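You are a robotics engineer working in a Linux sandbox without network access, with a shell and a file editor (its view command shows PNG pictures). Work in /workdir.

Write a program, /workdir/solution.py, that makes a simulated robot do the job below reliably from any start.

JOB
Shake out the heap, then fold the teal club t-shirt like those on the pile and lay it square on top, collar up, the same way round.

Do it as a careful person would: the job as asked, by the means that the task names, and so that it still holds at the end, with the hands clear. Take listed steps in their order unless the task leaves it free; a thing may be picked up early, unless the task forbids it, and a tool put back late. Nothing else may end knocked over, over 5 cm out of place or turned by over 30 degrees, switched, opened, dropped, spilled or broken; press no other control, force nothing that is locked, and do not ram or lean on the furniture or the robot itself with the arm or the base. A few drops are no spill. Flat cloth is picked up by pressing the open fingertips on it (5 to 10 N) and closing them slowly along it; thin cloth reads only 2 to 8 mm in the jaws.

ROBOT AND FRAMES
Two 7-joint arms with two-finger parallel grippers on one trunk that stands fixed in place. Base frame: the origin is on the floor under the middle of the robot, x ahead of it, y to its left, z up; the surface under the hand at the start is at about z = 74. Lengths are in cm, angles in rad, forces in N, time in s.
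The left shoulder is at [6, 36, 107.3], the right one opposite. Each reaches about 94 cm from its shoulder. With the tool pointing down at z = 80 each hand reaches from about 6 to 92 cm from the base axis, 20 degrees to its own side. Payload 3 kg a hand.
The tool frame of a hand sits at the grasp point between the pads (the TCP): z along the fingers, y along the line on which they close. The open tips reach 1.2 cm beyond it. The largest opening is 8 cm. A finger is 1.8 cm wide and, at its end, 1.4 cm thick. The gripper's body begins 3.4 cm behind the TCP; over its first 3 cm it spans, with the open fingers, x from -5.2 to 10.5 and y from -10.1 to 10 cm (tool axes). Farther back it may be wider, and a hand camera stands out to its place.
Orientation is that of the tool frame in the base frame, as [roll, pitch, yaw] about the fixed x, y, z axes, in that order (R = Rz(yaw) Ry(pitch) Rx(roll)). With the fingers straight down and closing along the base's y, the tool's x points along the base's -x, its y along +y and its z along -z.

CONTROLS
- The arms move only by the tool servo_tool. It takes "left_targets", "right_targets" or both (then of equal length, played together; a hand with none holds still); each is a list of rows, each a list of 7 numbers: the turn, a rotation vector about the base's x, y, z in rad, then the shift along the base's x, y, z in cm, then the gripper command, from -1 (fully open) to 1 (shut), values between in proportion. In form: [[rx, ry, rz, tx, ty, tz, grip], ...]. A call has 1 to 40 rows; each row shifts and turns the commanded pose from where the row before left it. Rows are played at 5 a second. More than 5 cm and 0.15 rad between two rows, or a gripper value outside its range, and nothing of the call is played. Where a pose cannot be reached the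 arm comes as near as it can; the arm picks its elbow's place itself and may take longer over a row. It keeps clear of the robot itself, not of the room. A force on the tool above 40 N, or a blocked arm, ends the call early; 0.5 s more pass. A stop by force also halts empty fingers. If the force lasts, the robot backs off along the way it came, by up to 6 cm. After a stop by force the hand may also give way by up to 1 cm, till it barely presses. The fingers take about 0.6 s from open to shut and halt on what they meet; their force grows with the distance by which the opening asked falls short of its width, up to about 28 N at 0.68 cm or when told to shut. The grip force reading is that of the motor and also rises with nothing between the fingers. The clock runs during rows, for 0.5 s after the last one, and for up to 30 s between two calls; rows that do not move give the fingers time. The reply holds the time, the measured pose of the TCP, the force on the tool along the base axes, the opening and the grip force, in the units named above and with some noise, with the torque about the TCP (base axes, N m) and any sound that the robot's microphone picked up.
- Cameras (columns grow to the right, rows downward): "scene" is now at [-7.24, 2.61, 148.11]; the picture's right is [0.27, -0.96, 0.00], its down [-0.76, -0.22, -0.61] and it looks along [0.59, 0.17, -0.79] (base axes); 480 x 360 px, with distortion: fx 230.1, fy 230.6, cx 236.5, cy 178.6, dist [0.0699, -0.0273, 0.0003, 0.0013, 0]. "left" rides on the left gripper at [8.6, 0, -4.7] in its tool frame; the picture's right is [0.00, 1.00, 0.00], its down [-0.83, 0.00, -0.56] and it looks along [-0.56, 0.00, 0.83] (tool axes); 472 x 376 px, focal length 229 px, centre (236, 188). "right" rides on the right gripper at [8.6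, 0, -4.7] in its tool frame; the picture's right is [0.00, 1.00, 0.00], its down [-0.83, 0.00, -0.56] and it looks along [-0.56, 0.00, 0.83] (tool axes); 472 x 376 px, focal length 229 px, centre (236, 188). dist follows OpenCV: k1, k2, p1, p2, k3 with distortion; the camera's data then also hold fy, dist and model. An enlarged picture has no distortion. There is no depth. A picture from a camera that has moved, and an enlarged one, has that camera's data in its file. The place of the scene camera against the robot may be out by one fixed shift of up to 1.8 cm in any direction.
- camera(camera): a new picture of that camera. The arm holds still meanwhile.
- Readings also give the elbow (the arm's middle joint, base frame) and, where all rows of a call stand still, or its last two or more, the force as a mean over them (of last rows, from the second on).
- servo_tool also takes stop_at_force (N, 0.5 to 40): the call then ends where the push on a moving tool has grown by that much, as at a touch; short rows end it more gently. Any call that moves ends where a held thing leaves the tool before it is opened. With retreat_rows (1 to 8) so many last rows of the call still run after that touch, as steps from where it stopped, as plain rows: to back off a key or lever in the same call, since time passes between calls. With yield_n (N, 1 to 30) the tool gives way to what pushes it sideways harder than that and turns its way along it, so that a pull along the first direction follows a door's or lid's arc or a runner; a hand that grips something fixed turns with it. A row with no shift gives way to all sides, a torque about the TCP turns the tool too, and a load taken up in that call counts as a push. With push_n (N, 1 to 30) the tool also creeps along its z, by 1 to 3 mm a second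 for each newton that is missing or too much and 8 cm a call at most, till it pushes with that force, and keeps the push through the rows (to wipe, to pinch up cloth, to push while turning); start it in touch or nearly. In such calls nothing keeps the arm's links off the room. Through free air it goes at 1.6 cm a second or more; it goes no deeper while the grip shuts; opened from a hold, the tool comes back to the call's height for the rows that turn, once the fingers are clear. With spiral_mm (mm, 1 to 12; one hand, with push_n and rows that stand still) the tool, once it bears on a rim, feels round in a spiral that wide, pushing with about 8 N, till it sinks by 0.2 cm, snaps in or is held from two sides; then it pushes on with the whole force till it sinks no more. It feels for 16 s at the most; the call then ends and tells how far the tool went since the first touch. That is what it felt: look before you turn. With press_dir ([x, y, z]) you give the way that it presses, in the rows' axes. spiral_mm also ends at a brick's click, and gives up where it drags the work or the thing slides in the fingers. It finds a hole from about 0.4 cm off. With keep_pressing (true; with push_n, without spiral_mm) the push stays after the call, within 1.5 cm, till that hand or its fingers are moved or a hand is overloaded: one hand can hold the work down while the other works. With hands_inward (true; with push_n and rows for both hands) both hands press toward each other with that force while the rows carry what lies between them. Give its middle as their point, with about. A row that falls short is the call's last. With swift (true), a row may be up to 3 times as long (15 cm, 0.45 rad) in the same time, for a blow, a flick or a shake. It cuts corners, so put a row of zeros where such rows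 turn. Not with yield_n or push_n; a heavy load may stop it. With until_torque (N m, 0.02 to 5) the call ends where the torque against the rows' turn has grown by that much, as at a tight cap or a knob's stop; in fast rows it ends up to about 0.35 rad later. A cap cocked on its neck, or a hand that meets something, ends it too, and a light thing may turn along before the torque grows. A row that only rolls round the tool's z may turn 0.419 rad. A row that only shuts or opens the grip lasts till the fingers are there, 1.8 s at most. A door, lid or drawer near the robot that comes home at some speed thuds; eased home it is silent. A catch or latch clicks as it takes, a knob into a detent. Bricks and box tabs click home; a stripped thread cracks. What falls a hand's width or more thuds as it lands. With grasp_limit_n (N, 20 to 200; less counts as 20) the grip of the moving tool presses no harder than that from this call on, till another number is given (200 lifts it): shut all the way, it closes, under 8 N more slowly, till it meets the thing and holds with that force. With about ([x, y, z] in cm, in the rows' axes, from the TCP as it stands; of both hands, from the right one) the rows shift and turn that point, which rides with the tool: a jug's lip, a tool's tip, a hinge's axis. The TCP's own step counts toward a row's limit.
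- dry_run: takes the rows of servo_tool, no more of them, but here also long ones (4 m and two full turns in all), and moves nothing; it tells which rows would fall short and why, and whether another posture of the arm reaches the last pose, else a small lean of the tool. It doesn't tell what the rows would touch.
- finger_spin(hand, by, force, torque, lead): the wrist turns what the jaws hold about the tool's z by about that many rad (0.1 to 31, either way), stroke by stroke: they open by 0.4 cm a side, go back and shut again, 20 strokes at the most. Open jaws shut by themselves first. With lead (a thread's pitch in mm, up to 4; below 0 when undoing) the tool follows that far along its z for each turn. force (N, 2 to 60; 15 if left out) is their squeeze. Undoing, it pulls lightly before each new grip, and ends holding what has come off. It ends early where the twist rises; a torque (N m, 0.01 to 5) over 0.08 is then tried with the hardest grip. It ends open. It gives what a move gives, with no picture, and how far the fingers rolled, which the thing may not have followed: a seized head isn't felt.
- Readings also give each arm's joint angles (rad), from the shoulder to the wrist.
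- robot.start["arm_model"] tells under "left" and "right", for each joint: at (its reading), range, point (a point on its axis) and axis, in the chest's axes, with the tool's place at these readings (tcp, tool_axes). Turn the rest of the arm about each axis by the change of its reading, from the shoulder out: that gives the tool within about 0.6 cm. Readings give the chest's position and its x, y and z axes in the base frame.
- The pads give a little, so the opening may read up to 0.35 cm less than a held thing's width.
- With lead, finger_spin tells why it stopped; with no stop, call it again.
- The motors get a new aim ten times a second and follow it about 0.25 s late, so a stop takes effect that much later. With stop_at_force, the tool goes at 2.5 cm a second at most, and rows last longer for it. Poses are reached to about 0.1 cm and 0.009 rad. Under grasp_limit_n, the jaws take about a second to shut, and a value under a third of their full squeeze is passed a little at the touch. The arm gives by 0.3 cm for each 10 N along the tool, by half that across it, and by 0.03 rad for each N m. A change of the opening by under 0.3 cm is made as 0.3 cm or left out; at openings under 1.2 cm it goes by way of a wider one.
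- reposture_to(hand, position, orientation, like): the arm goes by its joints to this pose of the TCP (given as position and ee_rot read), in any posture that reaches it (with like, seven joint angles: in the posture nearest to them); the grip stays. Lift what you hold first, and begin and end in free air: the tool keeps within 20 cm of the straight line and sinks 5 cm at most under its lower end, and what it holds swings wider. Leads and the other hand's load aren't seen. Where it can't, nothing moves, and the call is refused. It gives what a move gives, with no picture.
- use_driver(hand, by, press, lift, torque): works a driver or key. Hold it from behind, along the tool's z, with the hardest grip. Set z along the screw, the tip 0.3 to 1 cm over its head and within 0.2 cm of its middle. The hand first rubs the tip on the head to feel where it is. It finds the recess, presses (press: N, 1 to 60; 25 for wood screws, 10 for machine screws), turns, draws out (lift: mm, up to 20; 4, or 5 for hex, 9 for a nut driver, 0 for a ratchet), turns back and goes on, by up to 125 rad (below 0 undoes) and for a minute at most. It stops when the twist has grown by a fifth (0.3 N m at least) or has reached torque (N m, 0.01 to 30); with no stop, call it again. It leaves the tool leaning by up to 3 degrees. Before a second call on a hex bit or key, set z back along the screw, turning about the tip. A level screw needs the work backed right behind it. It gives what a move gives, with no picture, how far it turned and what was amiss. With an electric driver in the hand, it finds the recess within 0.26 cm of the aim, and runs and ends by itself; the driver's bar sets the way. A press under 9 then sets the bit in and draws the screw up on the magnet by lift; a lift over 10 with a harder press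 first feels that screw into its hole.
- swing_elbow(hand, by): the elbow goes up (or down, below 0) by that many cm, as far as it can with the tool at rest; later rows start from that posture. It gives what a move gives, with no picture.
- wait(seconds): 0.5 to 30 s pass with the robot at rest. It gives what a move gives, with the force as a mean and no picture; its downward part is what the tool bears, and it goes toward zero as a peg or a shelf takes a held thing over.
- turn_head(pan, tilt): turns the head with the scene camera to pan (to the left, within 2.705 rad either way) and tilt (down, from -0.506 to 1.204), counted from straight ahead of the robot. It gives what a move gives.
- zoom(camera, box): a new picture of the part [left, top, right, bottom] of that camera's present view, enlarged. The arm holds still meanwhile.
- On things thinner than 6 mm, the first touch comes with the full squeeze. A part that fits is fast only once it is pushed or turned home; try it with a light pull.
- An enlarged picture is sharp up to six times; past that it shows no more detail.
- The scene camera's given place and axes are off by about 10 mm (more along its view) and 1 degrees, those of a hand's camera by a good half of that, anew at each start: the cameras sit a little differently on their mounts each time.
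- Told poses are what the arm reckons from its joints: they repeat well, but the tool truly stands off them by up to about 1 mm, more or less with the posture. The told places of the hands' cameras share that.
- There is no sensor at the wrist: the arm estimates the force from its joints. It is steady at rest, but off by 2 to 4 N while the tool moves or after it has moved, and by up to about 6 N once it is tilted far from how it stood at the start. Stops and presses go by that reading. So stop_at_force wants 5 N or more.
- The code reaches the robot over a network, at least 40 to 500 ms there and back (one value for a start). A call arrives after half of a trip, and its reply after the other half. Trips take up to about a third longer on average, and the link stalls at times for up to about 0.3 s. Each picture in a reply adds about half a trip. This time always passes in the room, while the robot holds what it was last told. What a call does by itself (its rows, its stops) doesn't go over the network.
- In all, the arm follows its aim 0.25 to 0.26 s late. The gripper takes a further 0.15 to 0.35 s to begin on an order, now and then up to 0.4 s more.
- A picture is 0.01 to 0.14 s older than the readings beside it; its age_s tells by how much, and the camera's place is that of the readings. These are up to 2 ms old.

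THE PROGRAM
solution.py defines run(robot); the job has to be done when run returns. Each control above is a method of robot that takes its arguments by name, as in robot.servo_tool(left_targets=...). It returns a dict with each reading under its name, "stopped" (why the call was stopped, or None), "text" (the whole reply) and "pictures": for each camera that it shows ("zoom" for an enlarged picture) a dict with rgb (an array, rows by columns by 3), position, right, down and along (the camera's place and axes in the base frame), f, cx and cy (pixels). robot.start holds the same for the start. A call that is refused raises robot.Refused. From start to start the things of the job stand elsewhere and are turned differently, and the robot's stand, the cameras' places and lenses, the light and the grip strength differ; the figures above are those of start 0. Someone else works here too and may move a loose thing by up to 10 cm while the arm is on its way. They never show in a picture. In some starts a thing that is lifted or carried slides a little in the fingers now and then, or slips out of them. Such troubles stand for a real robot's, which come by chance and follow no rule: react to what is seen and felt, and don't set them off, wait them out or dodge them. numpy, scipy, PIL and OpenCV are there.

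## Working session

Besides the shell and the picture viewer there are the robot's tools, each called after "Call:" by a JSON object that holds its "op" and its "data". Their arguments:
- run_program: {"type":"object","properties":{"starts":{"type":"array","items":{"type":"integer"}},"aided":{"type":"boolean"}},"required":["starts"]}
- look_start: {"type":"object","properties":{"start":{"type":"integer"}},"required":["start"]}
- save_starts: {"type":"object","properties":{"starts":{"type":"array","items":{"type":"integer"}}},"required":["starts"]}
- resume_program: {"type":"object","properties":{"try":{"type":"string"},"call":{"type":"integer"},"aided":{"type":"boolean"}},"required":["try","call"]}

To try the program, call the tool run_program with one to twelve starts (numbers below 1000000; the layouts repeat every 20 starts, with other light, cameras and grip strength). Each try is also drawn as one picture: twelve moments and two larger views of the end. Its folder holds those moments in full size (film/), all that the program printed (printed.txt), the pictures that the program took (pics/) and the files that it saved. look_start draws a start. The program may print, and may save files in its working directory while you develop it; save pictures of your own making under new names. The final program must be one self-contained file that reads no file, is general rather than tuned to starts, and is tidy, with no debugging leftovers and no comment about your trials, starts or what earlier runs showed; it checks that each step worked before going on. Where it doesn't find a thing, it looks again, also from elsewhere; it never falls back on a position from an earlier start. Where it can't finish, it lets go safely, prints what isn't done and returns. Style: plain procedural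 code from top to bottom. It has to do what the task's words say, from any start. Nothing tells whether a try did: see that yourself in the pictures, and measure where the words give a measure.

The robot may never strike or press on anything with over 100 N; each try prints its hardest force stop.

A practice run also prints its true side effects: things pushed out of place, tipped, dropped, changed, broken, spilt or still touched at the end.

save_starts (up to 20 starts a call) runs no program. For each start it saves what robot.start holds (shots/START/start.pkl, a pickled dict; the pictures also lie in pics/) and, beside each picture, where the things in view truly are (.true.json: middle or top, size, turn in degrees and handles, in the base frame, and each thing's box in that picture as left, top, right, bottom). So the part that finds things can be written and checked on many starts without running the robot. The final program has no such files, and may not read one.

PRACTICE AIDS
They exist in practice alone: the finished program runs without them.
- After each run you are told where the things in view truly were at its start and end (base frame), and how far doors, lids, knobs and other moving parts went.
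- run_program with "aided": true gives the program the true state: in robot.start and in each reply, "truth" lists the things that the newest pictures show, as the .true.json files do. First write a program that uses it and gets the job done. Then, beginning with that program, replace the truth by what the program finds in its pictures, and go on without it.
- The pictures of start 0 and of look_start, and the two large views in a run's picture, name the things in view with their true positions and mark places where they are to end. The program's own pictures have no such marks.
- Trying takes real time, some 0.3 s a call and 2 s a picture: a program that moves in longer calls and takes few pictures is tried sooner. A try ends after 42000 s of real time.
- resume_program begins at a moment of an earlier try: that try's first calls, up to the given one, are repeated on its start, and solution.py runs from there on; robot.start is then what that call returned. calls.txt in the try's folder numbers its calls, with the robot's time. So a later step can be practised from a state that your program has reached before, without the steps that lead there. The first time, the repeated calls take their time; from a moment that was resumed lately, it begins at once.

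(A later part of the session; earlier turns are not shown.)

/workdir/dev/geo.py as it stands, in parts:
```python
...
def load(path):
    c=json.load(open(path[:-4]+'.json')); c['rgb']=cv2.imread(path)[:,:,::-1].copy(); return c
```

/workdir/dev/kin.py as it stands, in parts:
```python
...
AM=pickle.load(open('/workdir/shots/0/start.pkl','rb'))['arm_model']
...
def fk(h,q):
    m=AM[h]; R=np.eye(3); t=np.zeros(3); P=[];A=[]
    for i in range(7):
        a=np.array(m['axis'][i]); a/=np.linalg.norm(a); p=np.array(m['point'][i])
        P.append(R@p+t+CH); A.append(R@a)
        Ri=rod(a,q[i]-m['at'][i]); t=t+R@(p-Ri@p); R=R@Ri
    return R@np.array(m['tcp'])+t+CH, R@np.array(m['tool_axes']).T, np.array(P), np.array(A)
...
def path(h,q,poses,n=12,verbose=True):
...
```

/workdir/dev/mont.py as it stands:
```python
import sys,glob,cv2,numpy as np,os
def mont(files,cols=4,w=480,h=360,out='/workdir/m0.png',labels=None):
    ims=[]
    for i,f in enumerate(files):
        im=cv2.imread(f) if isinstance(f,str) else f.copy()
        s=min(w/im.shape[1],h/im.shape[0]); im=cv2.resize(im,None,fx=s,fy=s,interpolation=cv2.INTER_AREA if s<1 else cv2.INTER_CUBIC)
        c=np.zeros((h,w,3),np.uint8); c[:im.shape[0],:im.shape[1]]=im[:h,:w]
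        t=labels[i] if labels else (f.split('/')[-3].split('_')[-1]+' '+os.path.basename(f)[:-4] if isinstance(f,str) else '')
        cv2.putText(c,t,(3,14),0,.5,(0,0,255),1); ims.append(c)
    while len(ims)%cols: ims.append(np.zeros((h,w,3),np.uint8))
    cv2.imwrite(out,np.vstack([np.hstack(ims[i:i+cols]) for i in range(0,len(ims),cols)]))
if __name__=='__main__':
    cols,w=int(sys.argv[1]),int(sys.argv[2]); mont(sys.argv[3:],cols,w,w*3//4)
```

View /workdir/m0.png

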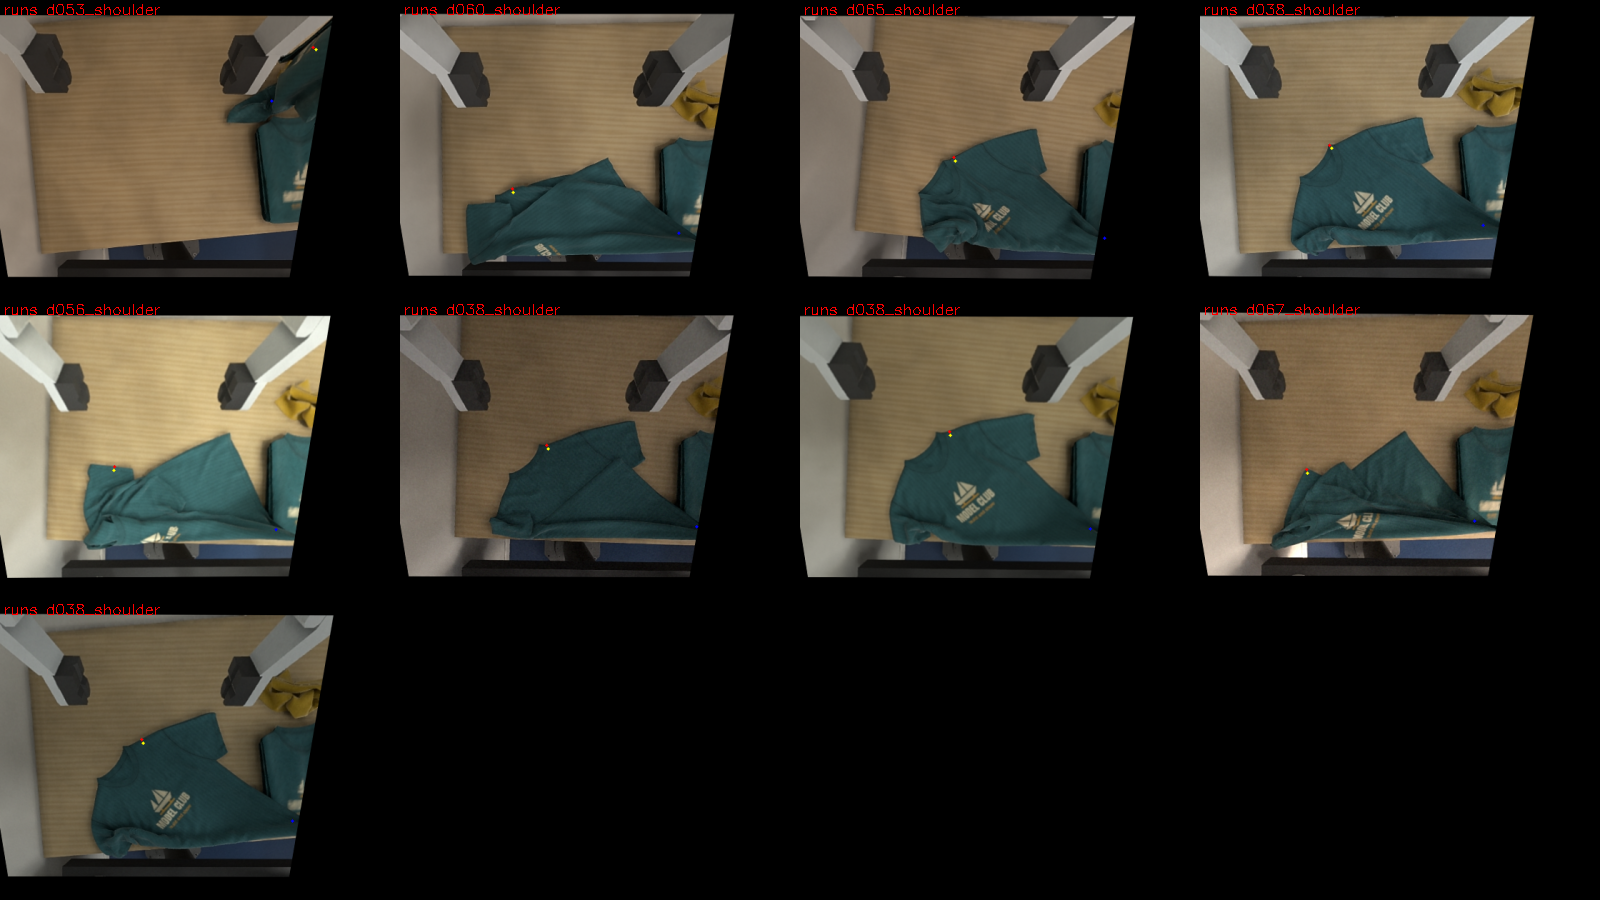

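View /workdir/m1.png

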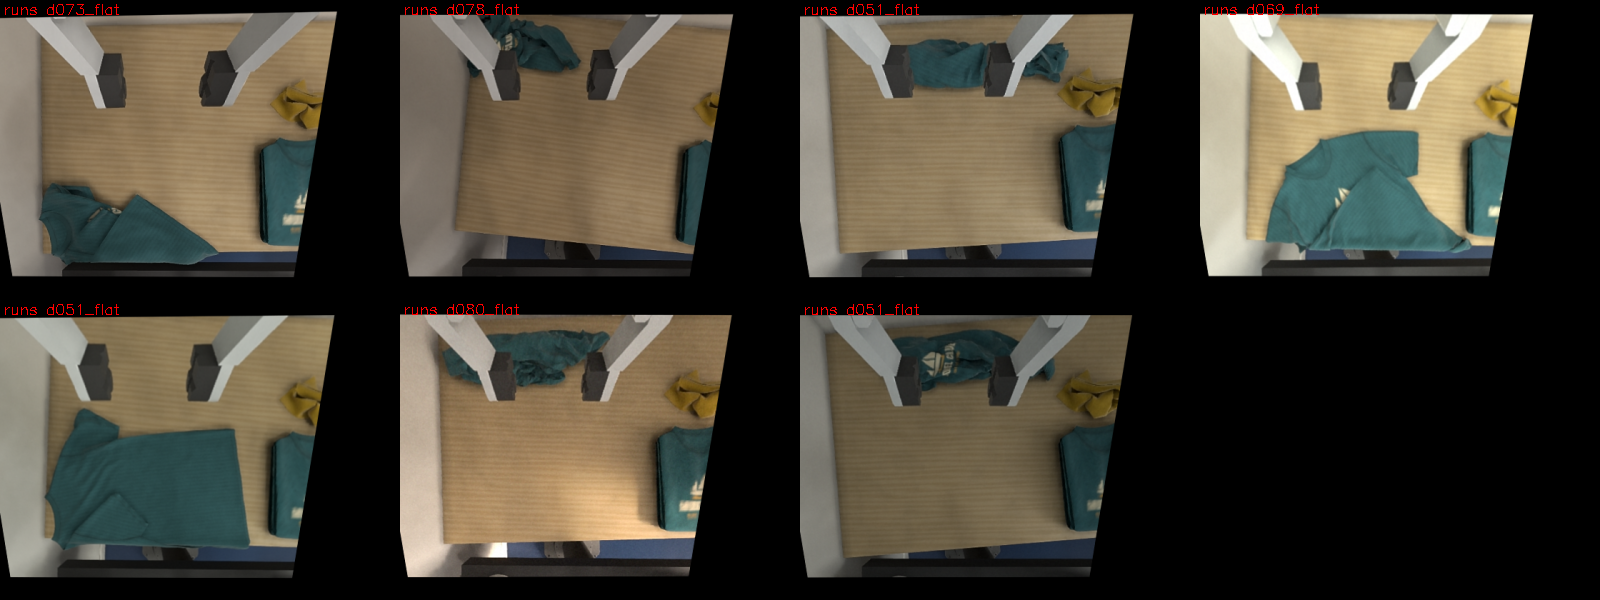

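View /workdir/start0/pics/000_scene.png

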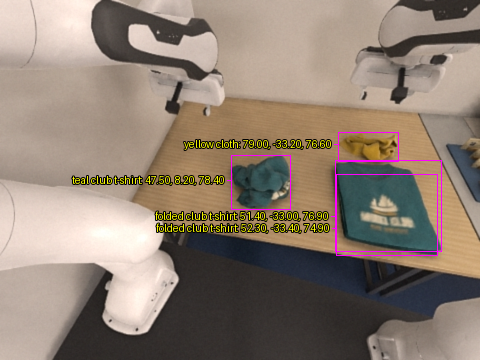

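```bash
cd /workdir && cat > dev/t7.py <<'E'
import sys,glob,cv2,numpy as np
sys.path.insert(0,'dev')
from mont import mont
ims=[];lab=[]
for s in (1,4,10,15,5,12):
    fs=sorted(glob.glob(f'runs/008_start{s}/d*_tip.png'))[:5]
    for f in fs+[None]*(5-len(fs)):
        if f is None: ims.append(np.zeros((10,10,3),np.uint8)); lab.append(''); continue
        im=cv2.imread(f); m=(im[...,2]==255)&(im[...,1]==0)&(im[...,0]==0)
        r,c=np.argwhere(m).mean(0).astype(int)
        im=cv2.copyMakeBorder(im,100,100,100,100,cv2.BORDER_CONSTANT)
        ims.append(im[r+30:r+170,c+10:c+190]); lab.append(f'{s} '+f[-12:-8])
mont(ims,5,320,248,labels=lab)
E
python3 dev/t7.py; for s in 1 4 10 15; do echo == $s; grep -v '^table' runs/008_start$s/printed.txt | grep -v profile | head -16; done
```

```text
== 1
hang right 42.0
pinch {'l': ([49.2, -0.3, 75.7], 0.41)}
hang left 70.5
pinch {'r': ([50.7, 14.8, 75.8], 0.8)}
stretch 70.5 -> 69.1 [-2.3, -1.6, 1.4] [-1.6, 5.1, -0.1]
hang right 75.0
pinch {'l': ([46.6, -7.3, 75.5], 0.39)}
stretch 75.0 -> 71.5 [-0.7, -2.5, 1.9] [-3.5, 4.7, -0.1]
hang left 70.25
pinch {'r': ([56.0, 4.0, 75.4], 0.41)}
stretch 70.2 -> 76.9 [-1.0, 0.5, 0.6] [-1.8, 2.4, -0.7]
hem right? 10.3 < 16.2 true [[77.0, 61.0, 16.0, 52.0], [2.0, 44.0, 78.0, 53.0]]
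pinch {'l': ([42.6, 30.0, 75.5], 0.31)}
stretch 62 -> 63.1 [-1.7, -1.5, -0.5] [0.4, 3.5, -0.4]
calls 74 sim 172.4 real 3338
== 4
hang right 40.0
pinch {'l': ([48.9, 1.1, 75.7], 0.79)}
hang left 64.75
pinch {'r': ([60.6, 8.4, 75.9], 0.76)}
hang right 62.75
pinch {'l': ([52.8, 10.2, 75.6], 0.48)}
hang left 72.0
pinch {'r': ([57.7, 14.6, 75.6], 0.29)}
stretch 72.0 -> 71.2 [1.8, -2.8, 0.3] [-1.1, 3.8, -3.6]
hang right 76.0
pinch {'l': ([39.5, 0.5, 75.4], 0.61)}
stretch 76.0 -> 75.3 [-0.6, -4.5, 0.0] [-1.4, 5.7, -3.2]
hem right? 14.6 < 19.6 true [[64.0, 69.0, 35.0, 29.0], [31.0, 15.0, 56.0, 67.0]]
pinch {'l': ([49.2, 32.2, 75.4], 0.34)}
stretch 62 -> 70.9 [0.2, -3.1, 0.5] [-1.9, 3.2, -1.3]
calls 81 sim 177.0 real 3251
== 10
hang right 39.75
pinch {'l': ([51.8, 2.9, 75.8], 0.83)}
hang left 65.25
pinch {'r': ([59.7, 7.7, 75.5], 0.64)}
hang right 63.25
pinch {'l': ([51.4, 14.7, 75.6], 0.43)}
hang left 66.25
pinch {'r': ([61.1, 6.1, 75.6], 0.46)}
hang right 86.0
pinch {'l': ([46.8, -7.1, 75.5], 0.38)}
stretch 86.0 -> 81.8 [-0.3, -8.2, 1.3] [-1.5, 5.5, -0.7]
hem right? 6.6 < 12.1 true [[56.0, 81.0, 61.0, 6.0], [43.0, 2.0, 52.0, 82.0]]
pinch {'l': ([53.6, 15.4, 75.5], 0.34)}
stretch 62 -> 67.0 [1.0, -3.8, 0.7] [-2.5, 1.7, 0.4]
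calls 79 sim 193.4 real 3518
== 15
hang right 39.25
pinch {'l': ([47.6, 1.9, 75.6], 0.74)}
hang left 67.25
pinch {'r': ([58.0, 9.9, 75.8], 0.69)}
hang right 57.0
pinch {'l': ([44.6, 15.6, 75.5], 0.48)}
hang left 68.75
pinch {'r': ([54.9, 8.4, 75.6], 0.46)}
stretch 68.8 -> 74.8 [-0.8, -4.4, -0.8] [3.2, 6.0, 0.7]
hem right? 17.8 < 25.3 true [[67.0, 72.0, 33.0, 28.0], [40.0, 2.0, 54.0, 73.0]]
pinch {'l': ([50.2, 30.0, 75.5], 0.37)}
stretch 62 -> 70.9 [-1.6, -2.1, -2.3] [4.0, 1.0, 0.7]
calls 70 sim 167.7 real 3241
```

View /workdir/m0.png

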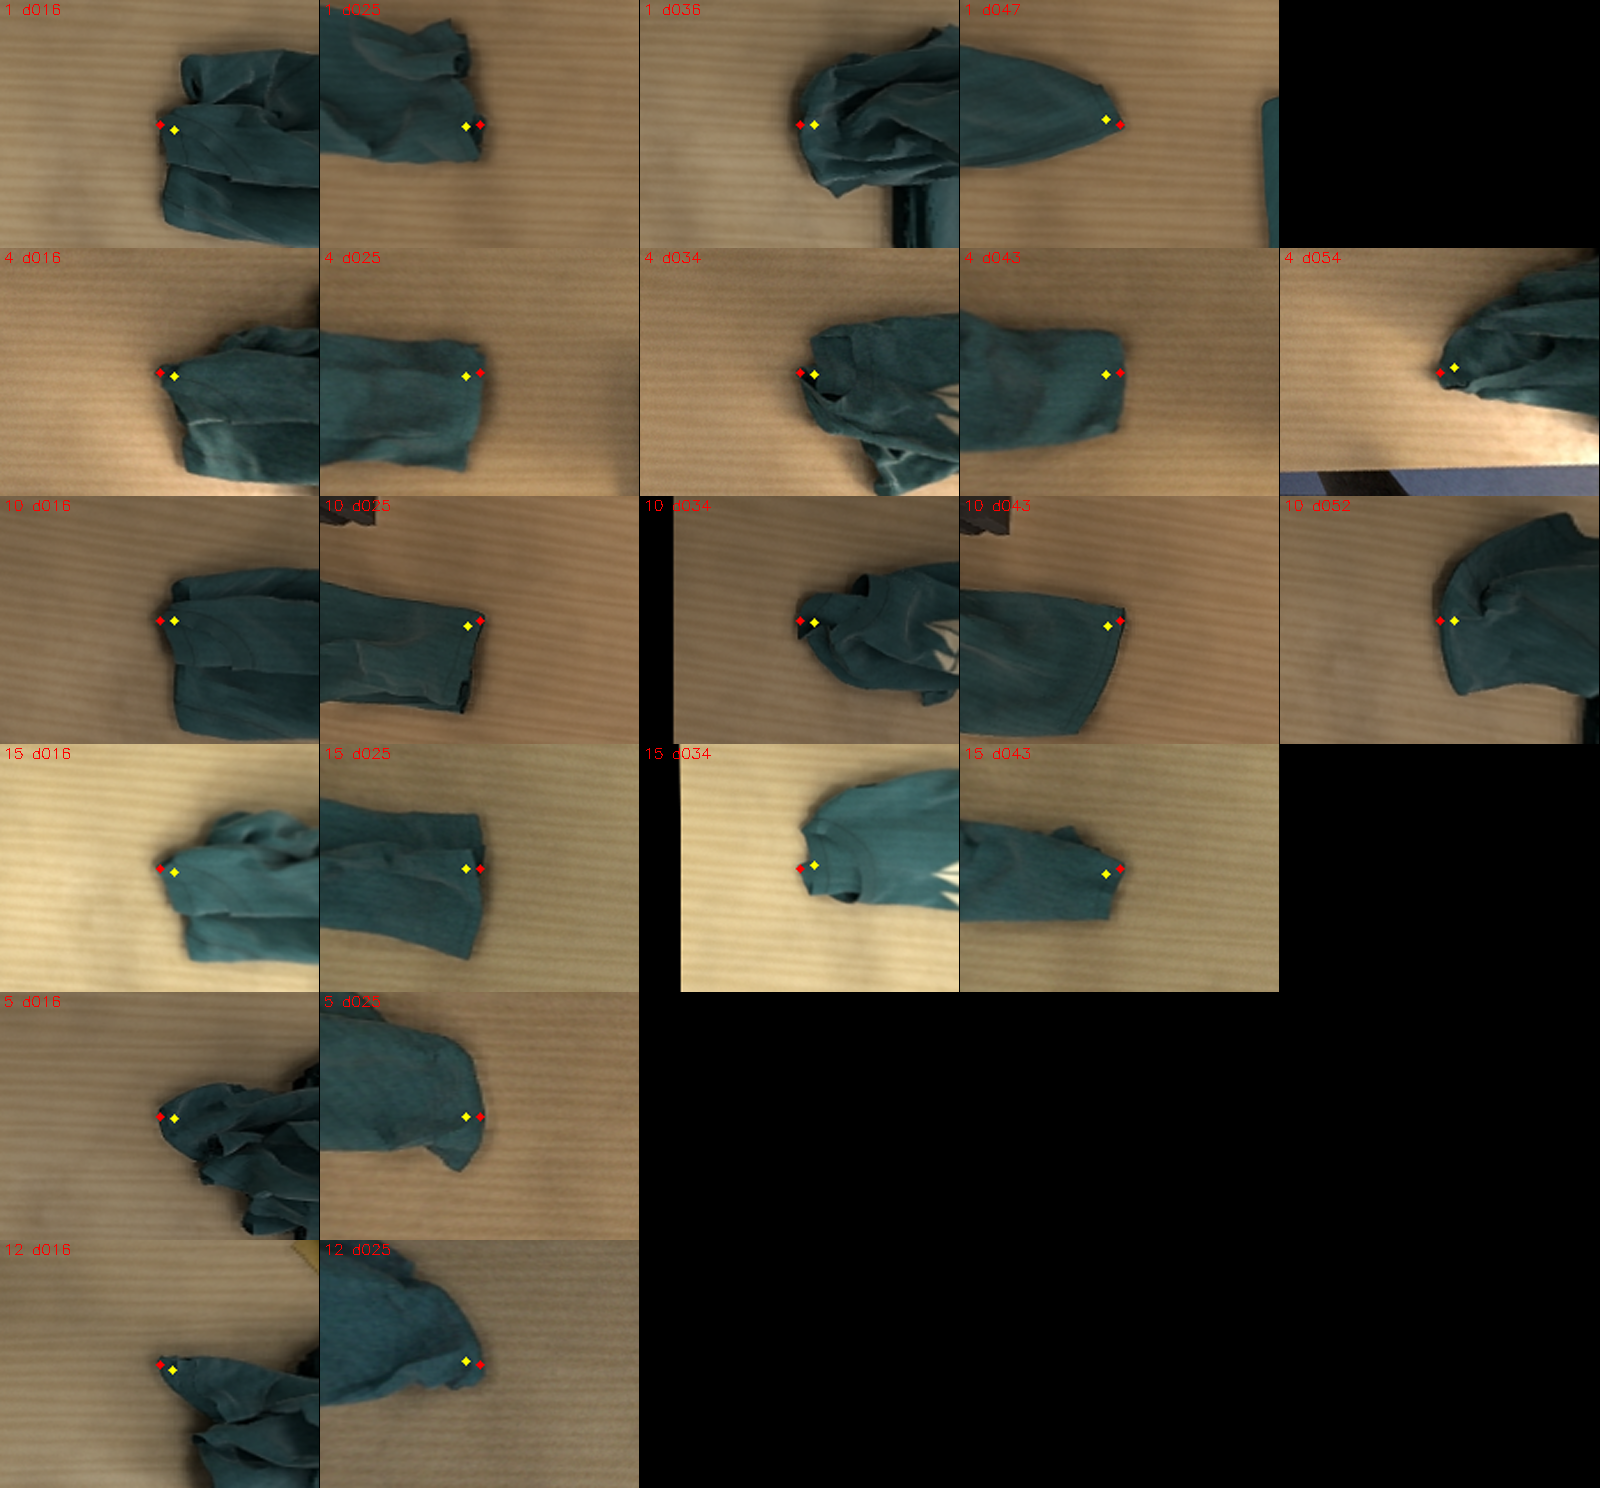

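```bash
cd /workdir && cat dev/t4.py; cat > dev/t8.py <<'E'
import sys,json,glob,numpy as np
sys.path.insert(0,'dev')
from kin import *
q=np.array(AM['left']['at'])
x,R,P,A=fk('left',q)
print(np.round(x,1),P.round(1),AM['left']['range'])
print('tcp-P6',R.T@(P[6]-x),'P5',R.T@(P[5]-x),'P4',R.T@(P[4]-x))
for q4 in (0.4,0.47,0.6,0.8,2.7,2.8,2.9,3.0,3.04):
    qq=q.copy();qq[3]=q4;P=fk('left',qq)[2];print(q4,np.linalg.norm(P[5]-P[1]).round(1),end='; ')
print()
for s in range(20):
    t=json.load(open(glob.glob(f'shots/{s}/pics/*scene.true.json')[0]))
    t=t if isinstance(t,list) else t.get('things',t)
    print(s,[(k['name'][:6],k.get('middle') or k.get('top') or k.get('position'),k.get('turn')) for k in t if 'teal' not in k['name']][:4] if s else t)
E
python3 dev/t8.py
```

```text
import sys; sys.path.insert(0,'dev')
import glob,json,numpy as np,cv2,geo,time
from sol import *
from mont import mont
ims=[]
for s in (3,7,8,9,13,14,17,19):
    tr=json.load(open(f'shots/{s}/pics/000_scene.true.json'))['things']
    top=max([t for t in tr if 'folded' in t['name']],key=lambda t:t['centre'][2])
    L=geo.load(sorted(glob.glob(f'runs/007_start{s}/pics/*_left.png'))[1]); R=[geo.load(f) for f in sorted(glob.glob(f'runs/007_start{s}/pics/*_right.png'))[1:]]
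    t=time.time(); find_table([L,R[0]]); ok=find_pile(R[0],78); z=pile_height(*R); ok2=find_pile(R[0],z)
    print(s,round(time.time()-t,1),table['corner'].round(1),table['yaw'],ok,ok2,round(z,1),(pile['centre']-top['centre'][:2]).round(1),round(pile['yaw']-top['yaw']-90,1),round(pile['length'],1),round(pile['width'],1),table_coordinates(pile_corners(0))[[0,3]].round(1).tolist())
    rgb,m=find_shirt(L,80); im=np.maximum(plan_view(L,74)*(PLAN[...,1:]>-15),plan_view(R[0],74)*(PLAN[...,1:]<=-15)).astype(np.uint8).copy()
    for k,c in ((table['mask'],(255,0,0)),(m,(255,255,0)),(polygon_mask(pile_corners(0)),(0,0,255))): cv2.drawContours(im,cv2.findContours(k,0,1)[0],-1,c,1)
    ims.append(im[...,::-1])
mont(ims,4,448,320)
[ 44.6  32.4 107.8] [[  6.   36.  107.3]
 [  6.   36.  107.3]
 [ -9.1  36.8 135. ]
 [ -1.9  36.1 139. ]
 [ 35.8  33.  128.5]
 [ 35.8  33.  128.5]
 [ 44.6  32.4 117.8]] [[-2.86234, 2.86234], [-1.72788, 1.72788], [-2.86234, 2.86234], [0.10472, 3.03687], [-2.86234, 2.86234], [-0.57596, 3.12414], [-3.64774, 2.07694]]
tcp-P6 [-9.9600000e-04  6.0040000e-03 -1.0000013e+01] P5 [  8.778902   0.668216 -20.692388] P4 [  8.778902   0.668216 -20.692388]
0.4 71.9; 0.47 71.9; 0.6 71.8; 0.8 71.0; 2.7 32.1; 2.8 28.9; 2.9 25.7; 3.0 22.5; 3.04 21.1; 
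0 [{'name': 'teal club t-shirt', 'centre': [47.5, 8.2, 78.4], 'corners': [[57.1, 2.0, 74.3], [52.6, 23.2, 74.7], [36.0, 14.2, 75.0], [41.9, 0.0, 80.1]], 'top_z': 88.4, 'own_corners': [[56.7, 9.8, 74.3], [46.6, 6.2, 74.2], [54.3, 21.4, 75.2], [54.9, 2.9, 74.1]], 'lies_open': 0.12, 'neck': [36.3, 10.3, 74.4], 'box': [231, 155, 290, 209]}, {'name': 'folded club t-shirt', 'centre': [51.4, -33.0, 76.9], 'size': [28.6, 37.2, 2.0], 'yaw': -84.0, 'tilt': 0, 'foot_top_z': [76.0, 77.9], 'box': [335, 160, 441, 251]}, {'name': 'folded club t-shirt', 'centre': [52.3, -33.4, 74.9], 'size': [28.6, 37.2, 2.0], 'yaw': -85.0, 'tilt': 0, 'foot_top_z': [73.6, 76.2], 'box': [336, 174, 437, 255]}, {'name': 'yellow cloth', 'centre': [79.0, -33.2, 76.6], 'corners': [[88.3, -29.4, 75.2], [79.5, -19.3, 74.2], [72.1, -35.7, 75.8], [83.3, -43.1, 75.6]], 'top_z': 81.9, 'own_corners': [[76.8, -33.4, 74.1], [83.3, -43.1, 75.6], [84.5, -24.4, 76.0], [79.5, -19.3, 74.2]], 'lies_open': 0.21, 'box': [338, 132, 398, 161]}]
1 [('folded', None, None), ('folded', None, None)]
2 [('folded', None, None), ('folded', None, None), ('yellow', None, None)]
3 [('folded', None, None), ('yellow', None, None), ('folded', None, None)]
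4 [('folded', None, None)]
5 [('folded', None, None), ('folded', None, None), ('yellow', None, None)]
6 [('folded', None, None), ('folded', None, None)]
7 [('yellow', None, None), ('folded', None, None), ('folded', None, None)]
8 [('yellow', None, None), ('folded', None, None), ('folded', None, None)]
9 [('folded', None, None), ('folded', None, None), ('yellow', None, None)]
10 [('folded', None, None), ('folded', None, None), ('yellow', None, None)]
11 [('folded', None, None), ('folded', None, None), ('yellow', None, None)]
12 [('folded', None, None), ('folded', None, None), ('yellow', None, None)]
13 [('folded', None, None), ('folded', None, None), ('yellow', None, None)]
14 [('folded', None, None), ('folded', None, None), ('yellow', None, None)]
15 []
16 [('folded', None, None), ('folded', None, None)]
17 [('folded', None, None), ('folded', None, None)]
18 [('folded', None, None), ('folded', None, None), ('yellow', None, None)]
19 [('folded', None, None), ('folded', None, None), ('yellow', None, None)]
```

```bash
cd /workdir && grep -A2 'pinch\|move_pair' runs/008_start5/log.txt | grep -v '^--' | cut -c1-170 | head -48; python3 - <<'E'
import json,glob
for s in range(20):
    t=json.load(open(f'shots/{s}/pics/000_scene.true.json'))['things']
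    f=[k for k in t if 'folded' in k['name']]; y=[k for k in t if 'yellow' in k['name']]; h=[k for k in t if 'teal' in k['name']]
    print(s,[(k['centre'],k['yaw']) for k in sorted(f,key=lambda k:-k['centre'][2])][:1],[(round(min(c[0] for c in k['corners'])),round(max(c[1] for c in k['corners']))) for k in y],[(k['centre'],k['top_z']) for k in h])
E
```

```text
[17] servo_tool take_tip/pinch rows 7 real 72 t 27.9 
     l [54.5 -2.3 76.3] w 5.99 F [-0.6, 1.2, 0.0] elb [ 29.  22. 126.] q [ 0.47  0.71  0.19  1.91 -0.26  0.54 -0.9 ]
     r [ 48.9 -27.1  98.3] w 0.39 F [-0.2, -0.5, -0.6] elb [  8. -36. 140.] q [ 0.32 -0.2  -0.11  2.54 -0.03  0.8  -1.34]
[18] servo_tool take_diagonal/take_tip/pinch rows 8 real 350 t 36.3 
     l [54.6 -2.3 75.4] w 0.39 F [0.8, 0.7, 6.7] elb [ 30.  22. 125.] q [ 0.47  0.74  0.19  1.9  -0.26  0.52 -0.9 ]
     r [ 48.9 -27.1  98.3] w 0.39 F [-0.1, -0.4, -0.9] elb [  8. -36. 140.] q [ 0.32 -0.2  -0.11  2.55 -0.03  0.8  -1.34]
  # pinch {'l': ([54.6, -2.3, 75.4], 0.39)}
[19] camera take_diagonal/take_tip/photo rows 0 real 11 t None 
     TRUE [[47.7, -7.7, 74.2], [42.0, -13.8, 74.7], [39.0, -15.6, 74.8], [54.4, -3.8, 74.2]] neck [50.7, -18.6, 74.4] open 0.12 top 100.7
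[26] servo_tool take_tip/pinch rows 9 real 67 t 52.1 
     l [ 57.  41. 140.] w 0.39 F [1.4, 0.4, -1.7] elb [  0.  37. 139.] q [ 0.06 -0.43 -0.12  1.89 -0.07  1.05 -1.62]
     r [50.8 28.  76.3] w 5.99 F [0.5, -1.4, 0.5] elb [ 26. -10. 110.] q [ 0.89  1.22  0.14  0.92 -0.14  1.02 -0.52]
[27] servo_tool take_diagonal/take_tip/pinch rows 8 real 180 t 60.7 
     l [ 57.   41.  140.1] w 0.39 F [1.4, 0.4, -1.7] elb [  0.  37. 139.] q [ 0.06 -0.43 -0.12  1.89 -0.07  1.05 -1.62]
     r [50.8 28.1 75.6] w 0.48 F [0.1, 0.4, 7.3] elb [ 26. -10. 110.] q [ 0.89  1.24  0.14  0.89 -0.15  1.01 -0.52]
  # pinch {'r': ([50.8, 28.1, 75.6], 0.48)}
[28] camera take_diagonal/take_tip/photo rows 0 real 7 t None 
     TRUE [[60.3, 41.9, 84.8], [45.5, 28.4, 74.9], [52.5, 32.6, 74.1], [57.8, 39.7, 138.9]] neck [60.9, 44.8, 101.4] open 0.1 top 140.5
[31] servo_tool take_diagonal/move_pair rows 1 real 18 t 67.6 
     l [ 64.5  49.6 138.1] w 0.39 F [1.3, -3.6, 0.5] elb [  8.  37. 140.] q [-0.02 -0.2  -0.12  1.76 -0.43  0.93 -1.54]
     r [ 67.4 -29.6 137.9] w 0.45 F [-0.1, 5.3, -1.1] elb [ 11. -36. 140.] q [ 0.18 -0.11 -0.05  1.63 -0.1   1.02 -1.44]
[34] servo_tool take_shoulder/move_pair rows 13 real 63 t 73.6 
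     l [28.9 48.3 85. ] w 0.39 F [0.0, -3.8, 0.1] elb [  7.  37. 140.] q [-0.17 -0.23 -0.16  3.02 -0.93  0.69 -1.03]
     r [ 31.6 -30.7  84.9] w 0.42 F [0.9, 3.2, 0.8] elb [  7. -36. 140.] q [ 0.22 -0.22 -0.04  2.98  0.06  0.63 -1.48]
0 [([51.4, -33.0, 76.9], -84.0)] [(72, -19)] [([47.5, 8.2, 78.4], 88.4)]
1 [([44.1, -32.3, 76.9], -89.0)] [] [([42.7, 11.7, 78.4], 88.4)]
2 [([51.0, -31.9, 76.9], -84.0)] [(72, -18)] [([47.2, 9.4, 78.4], 88.4)]
3 [([49.4, -29.4, 76.9], -81.0)] [(70, -16)] [([43.0, 15.6, 78.4], 88.4)]
4 [([47.8, -32.8, 76.9], -87.0)] [] [([45.2, 11.9, 78.4], 88.4)]
5 [([47.5, -34.3, 76.9], -88.0)] [(68, -23)] [([46.7, 7.0, 78.4], 88.4)]
6 [([48.5, -34.4, 76.9], -83.0)] [] [([45.0, 8.8, 78.4], 88.4)]
7 [([45.7, -34.2, 76.9], -87.0)] [(67, -23)] [([44.9, 6.1, 78.4], 88.4)]
8 [([45.8, -35.2, 76.9], -96.0)] [(65, -28)] [([50.7, 5.9, 78.4], 88.4)]
9 [([44.4, -34.1, 76.9], -95.0)] [(63, -34)] [([48.5, -0.2, 78.4], 88.4)]
10 [([42.5, -40.0, 76.9], -94.0)] [(62, -32)] [([45.0, 5.9, 78.4], 88.4)]
11 [([47.3, -32.8, 76.9], -85.0)] [(68, -22)] [([45.5, 6.9, 78.4], 88.4)]
12 [([48.0, -33.5, 76.9], -85.0)] [(69, -19)] [([45.8, 9.4, 78.4], 88.4)]
13 [([46.1, -38.5, 76.9], -91.0)] [(66, -28)] [([45.5, 7.4, 78.4], 88.4)]
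14 [([47.5, -32.5, 76.9], -87.0)] [(68, -20)] [([45.8, 8.8, 78.4], 88.4)]
15 [] [] [([45.0, 9.5, 78.4], 88.4)]
16 [([46.8, -38.9, 76.9], -91.0)] [] [([46.2, 7.0, 78.4], 88.4)]
17 [([46.3, -32.8, 76.9], -87.0)] [] [([44.6, 8.6, 78.4], 88.4)]
18 [([46.0, -37.0, 76.9], -91.0)] [(66, -27)] [([47.1, 4.3, 78.4], 88.4)]
19 [([45.0, -36.8, 76.9], -90.0)] [(65, -26)] [([45.7, 4.6, 78.4], 88.4)]
```

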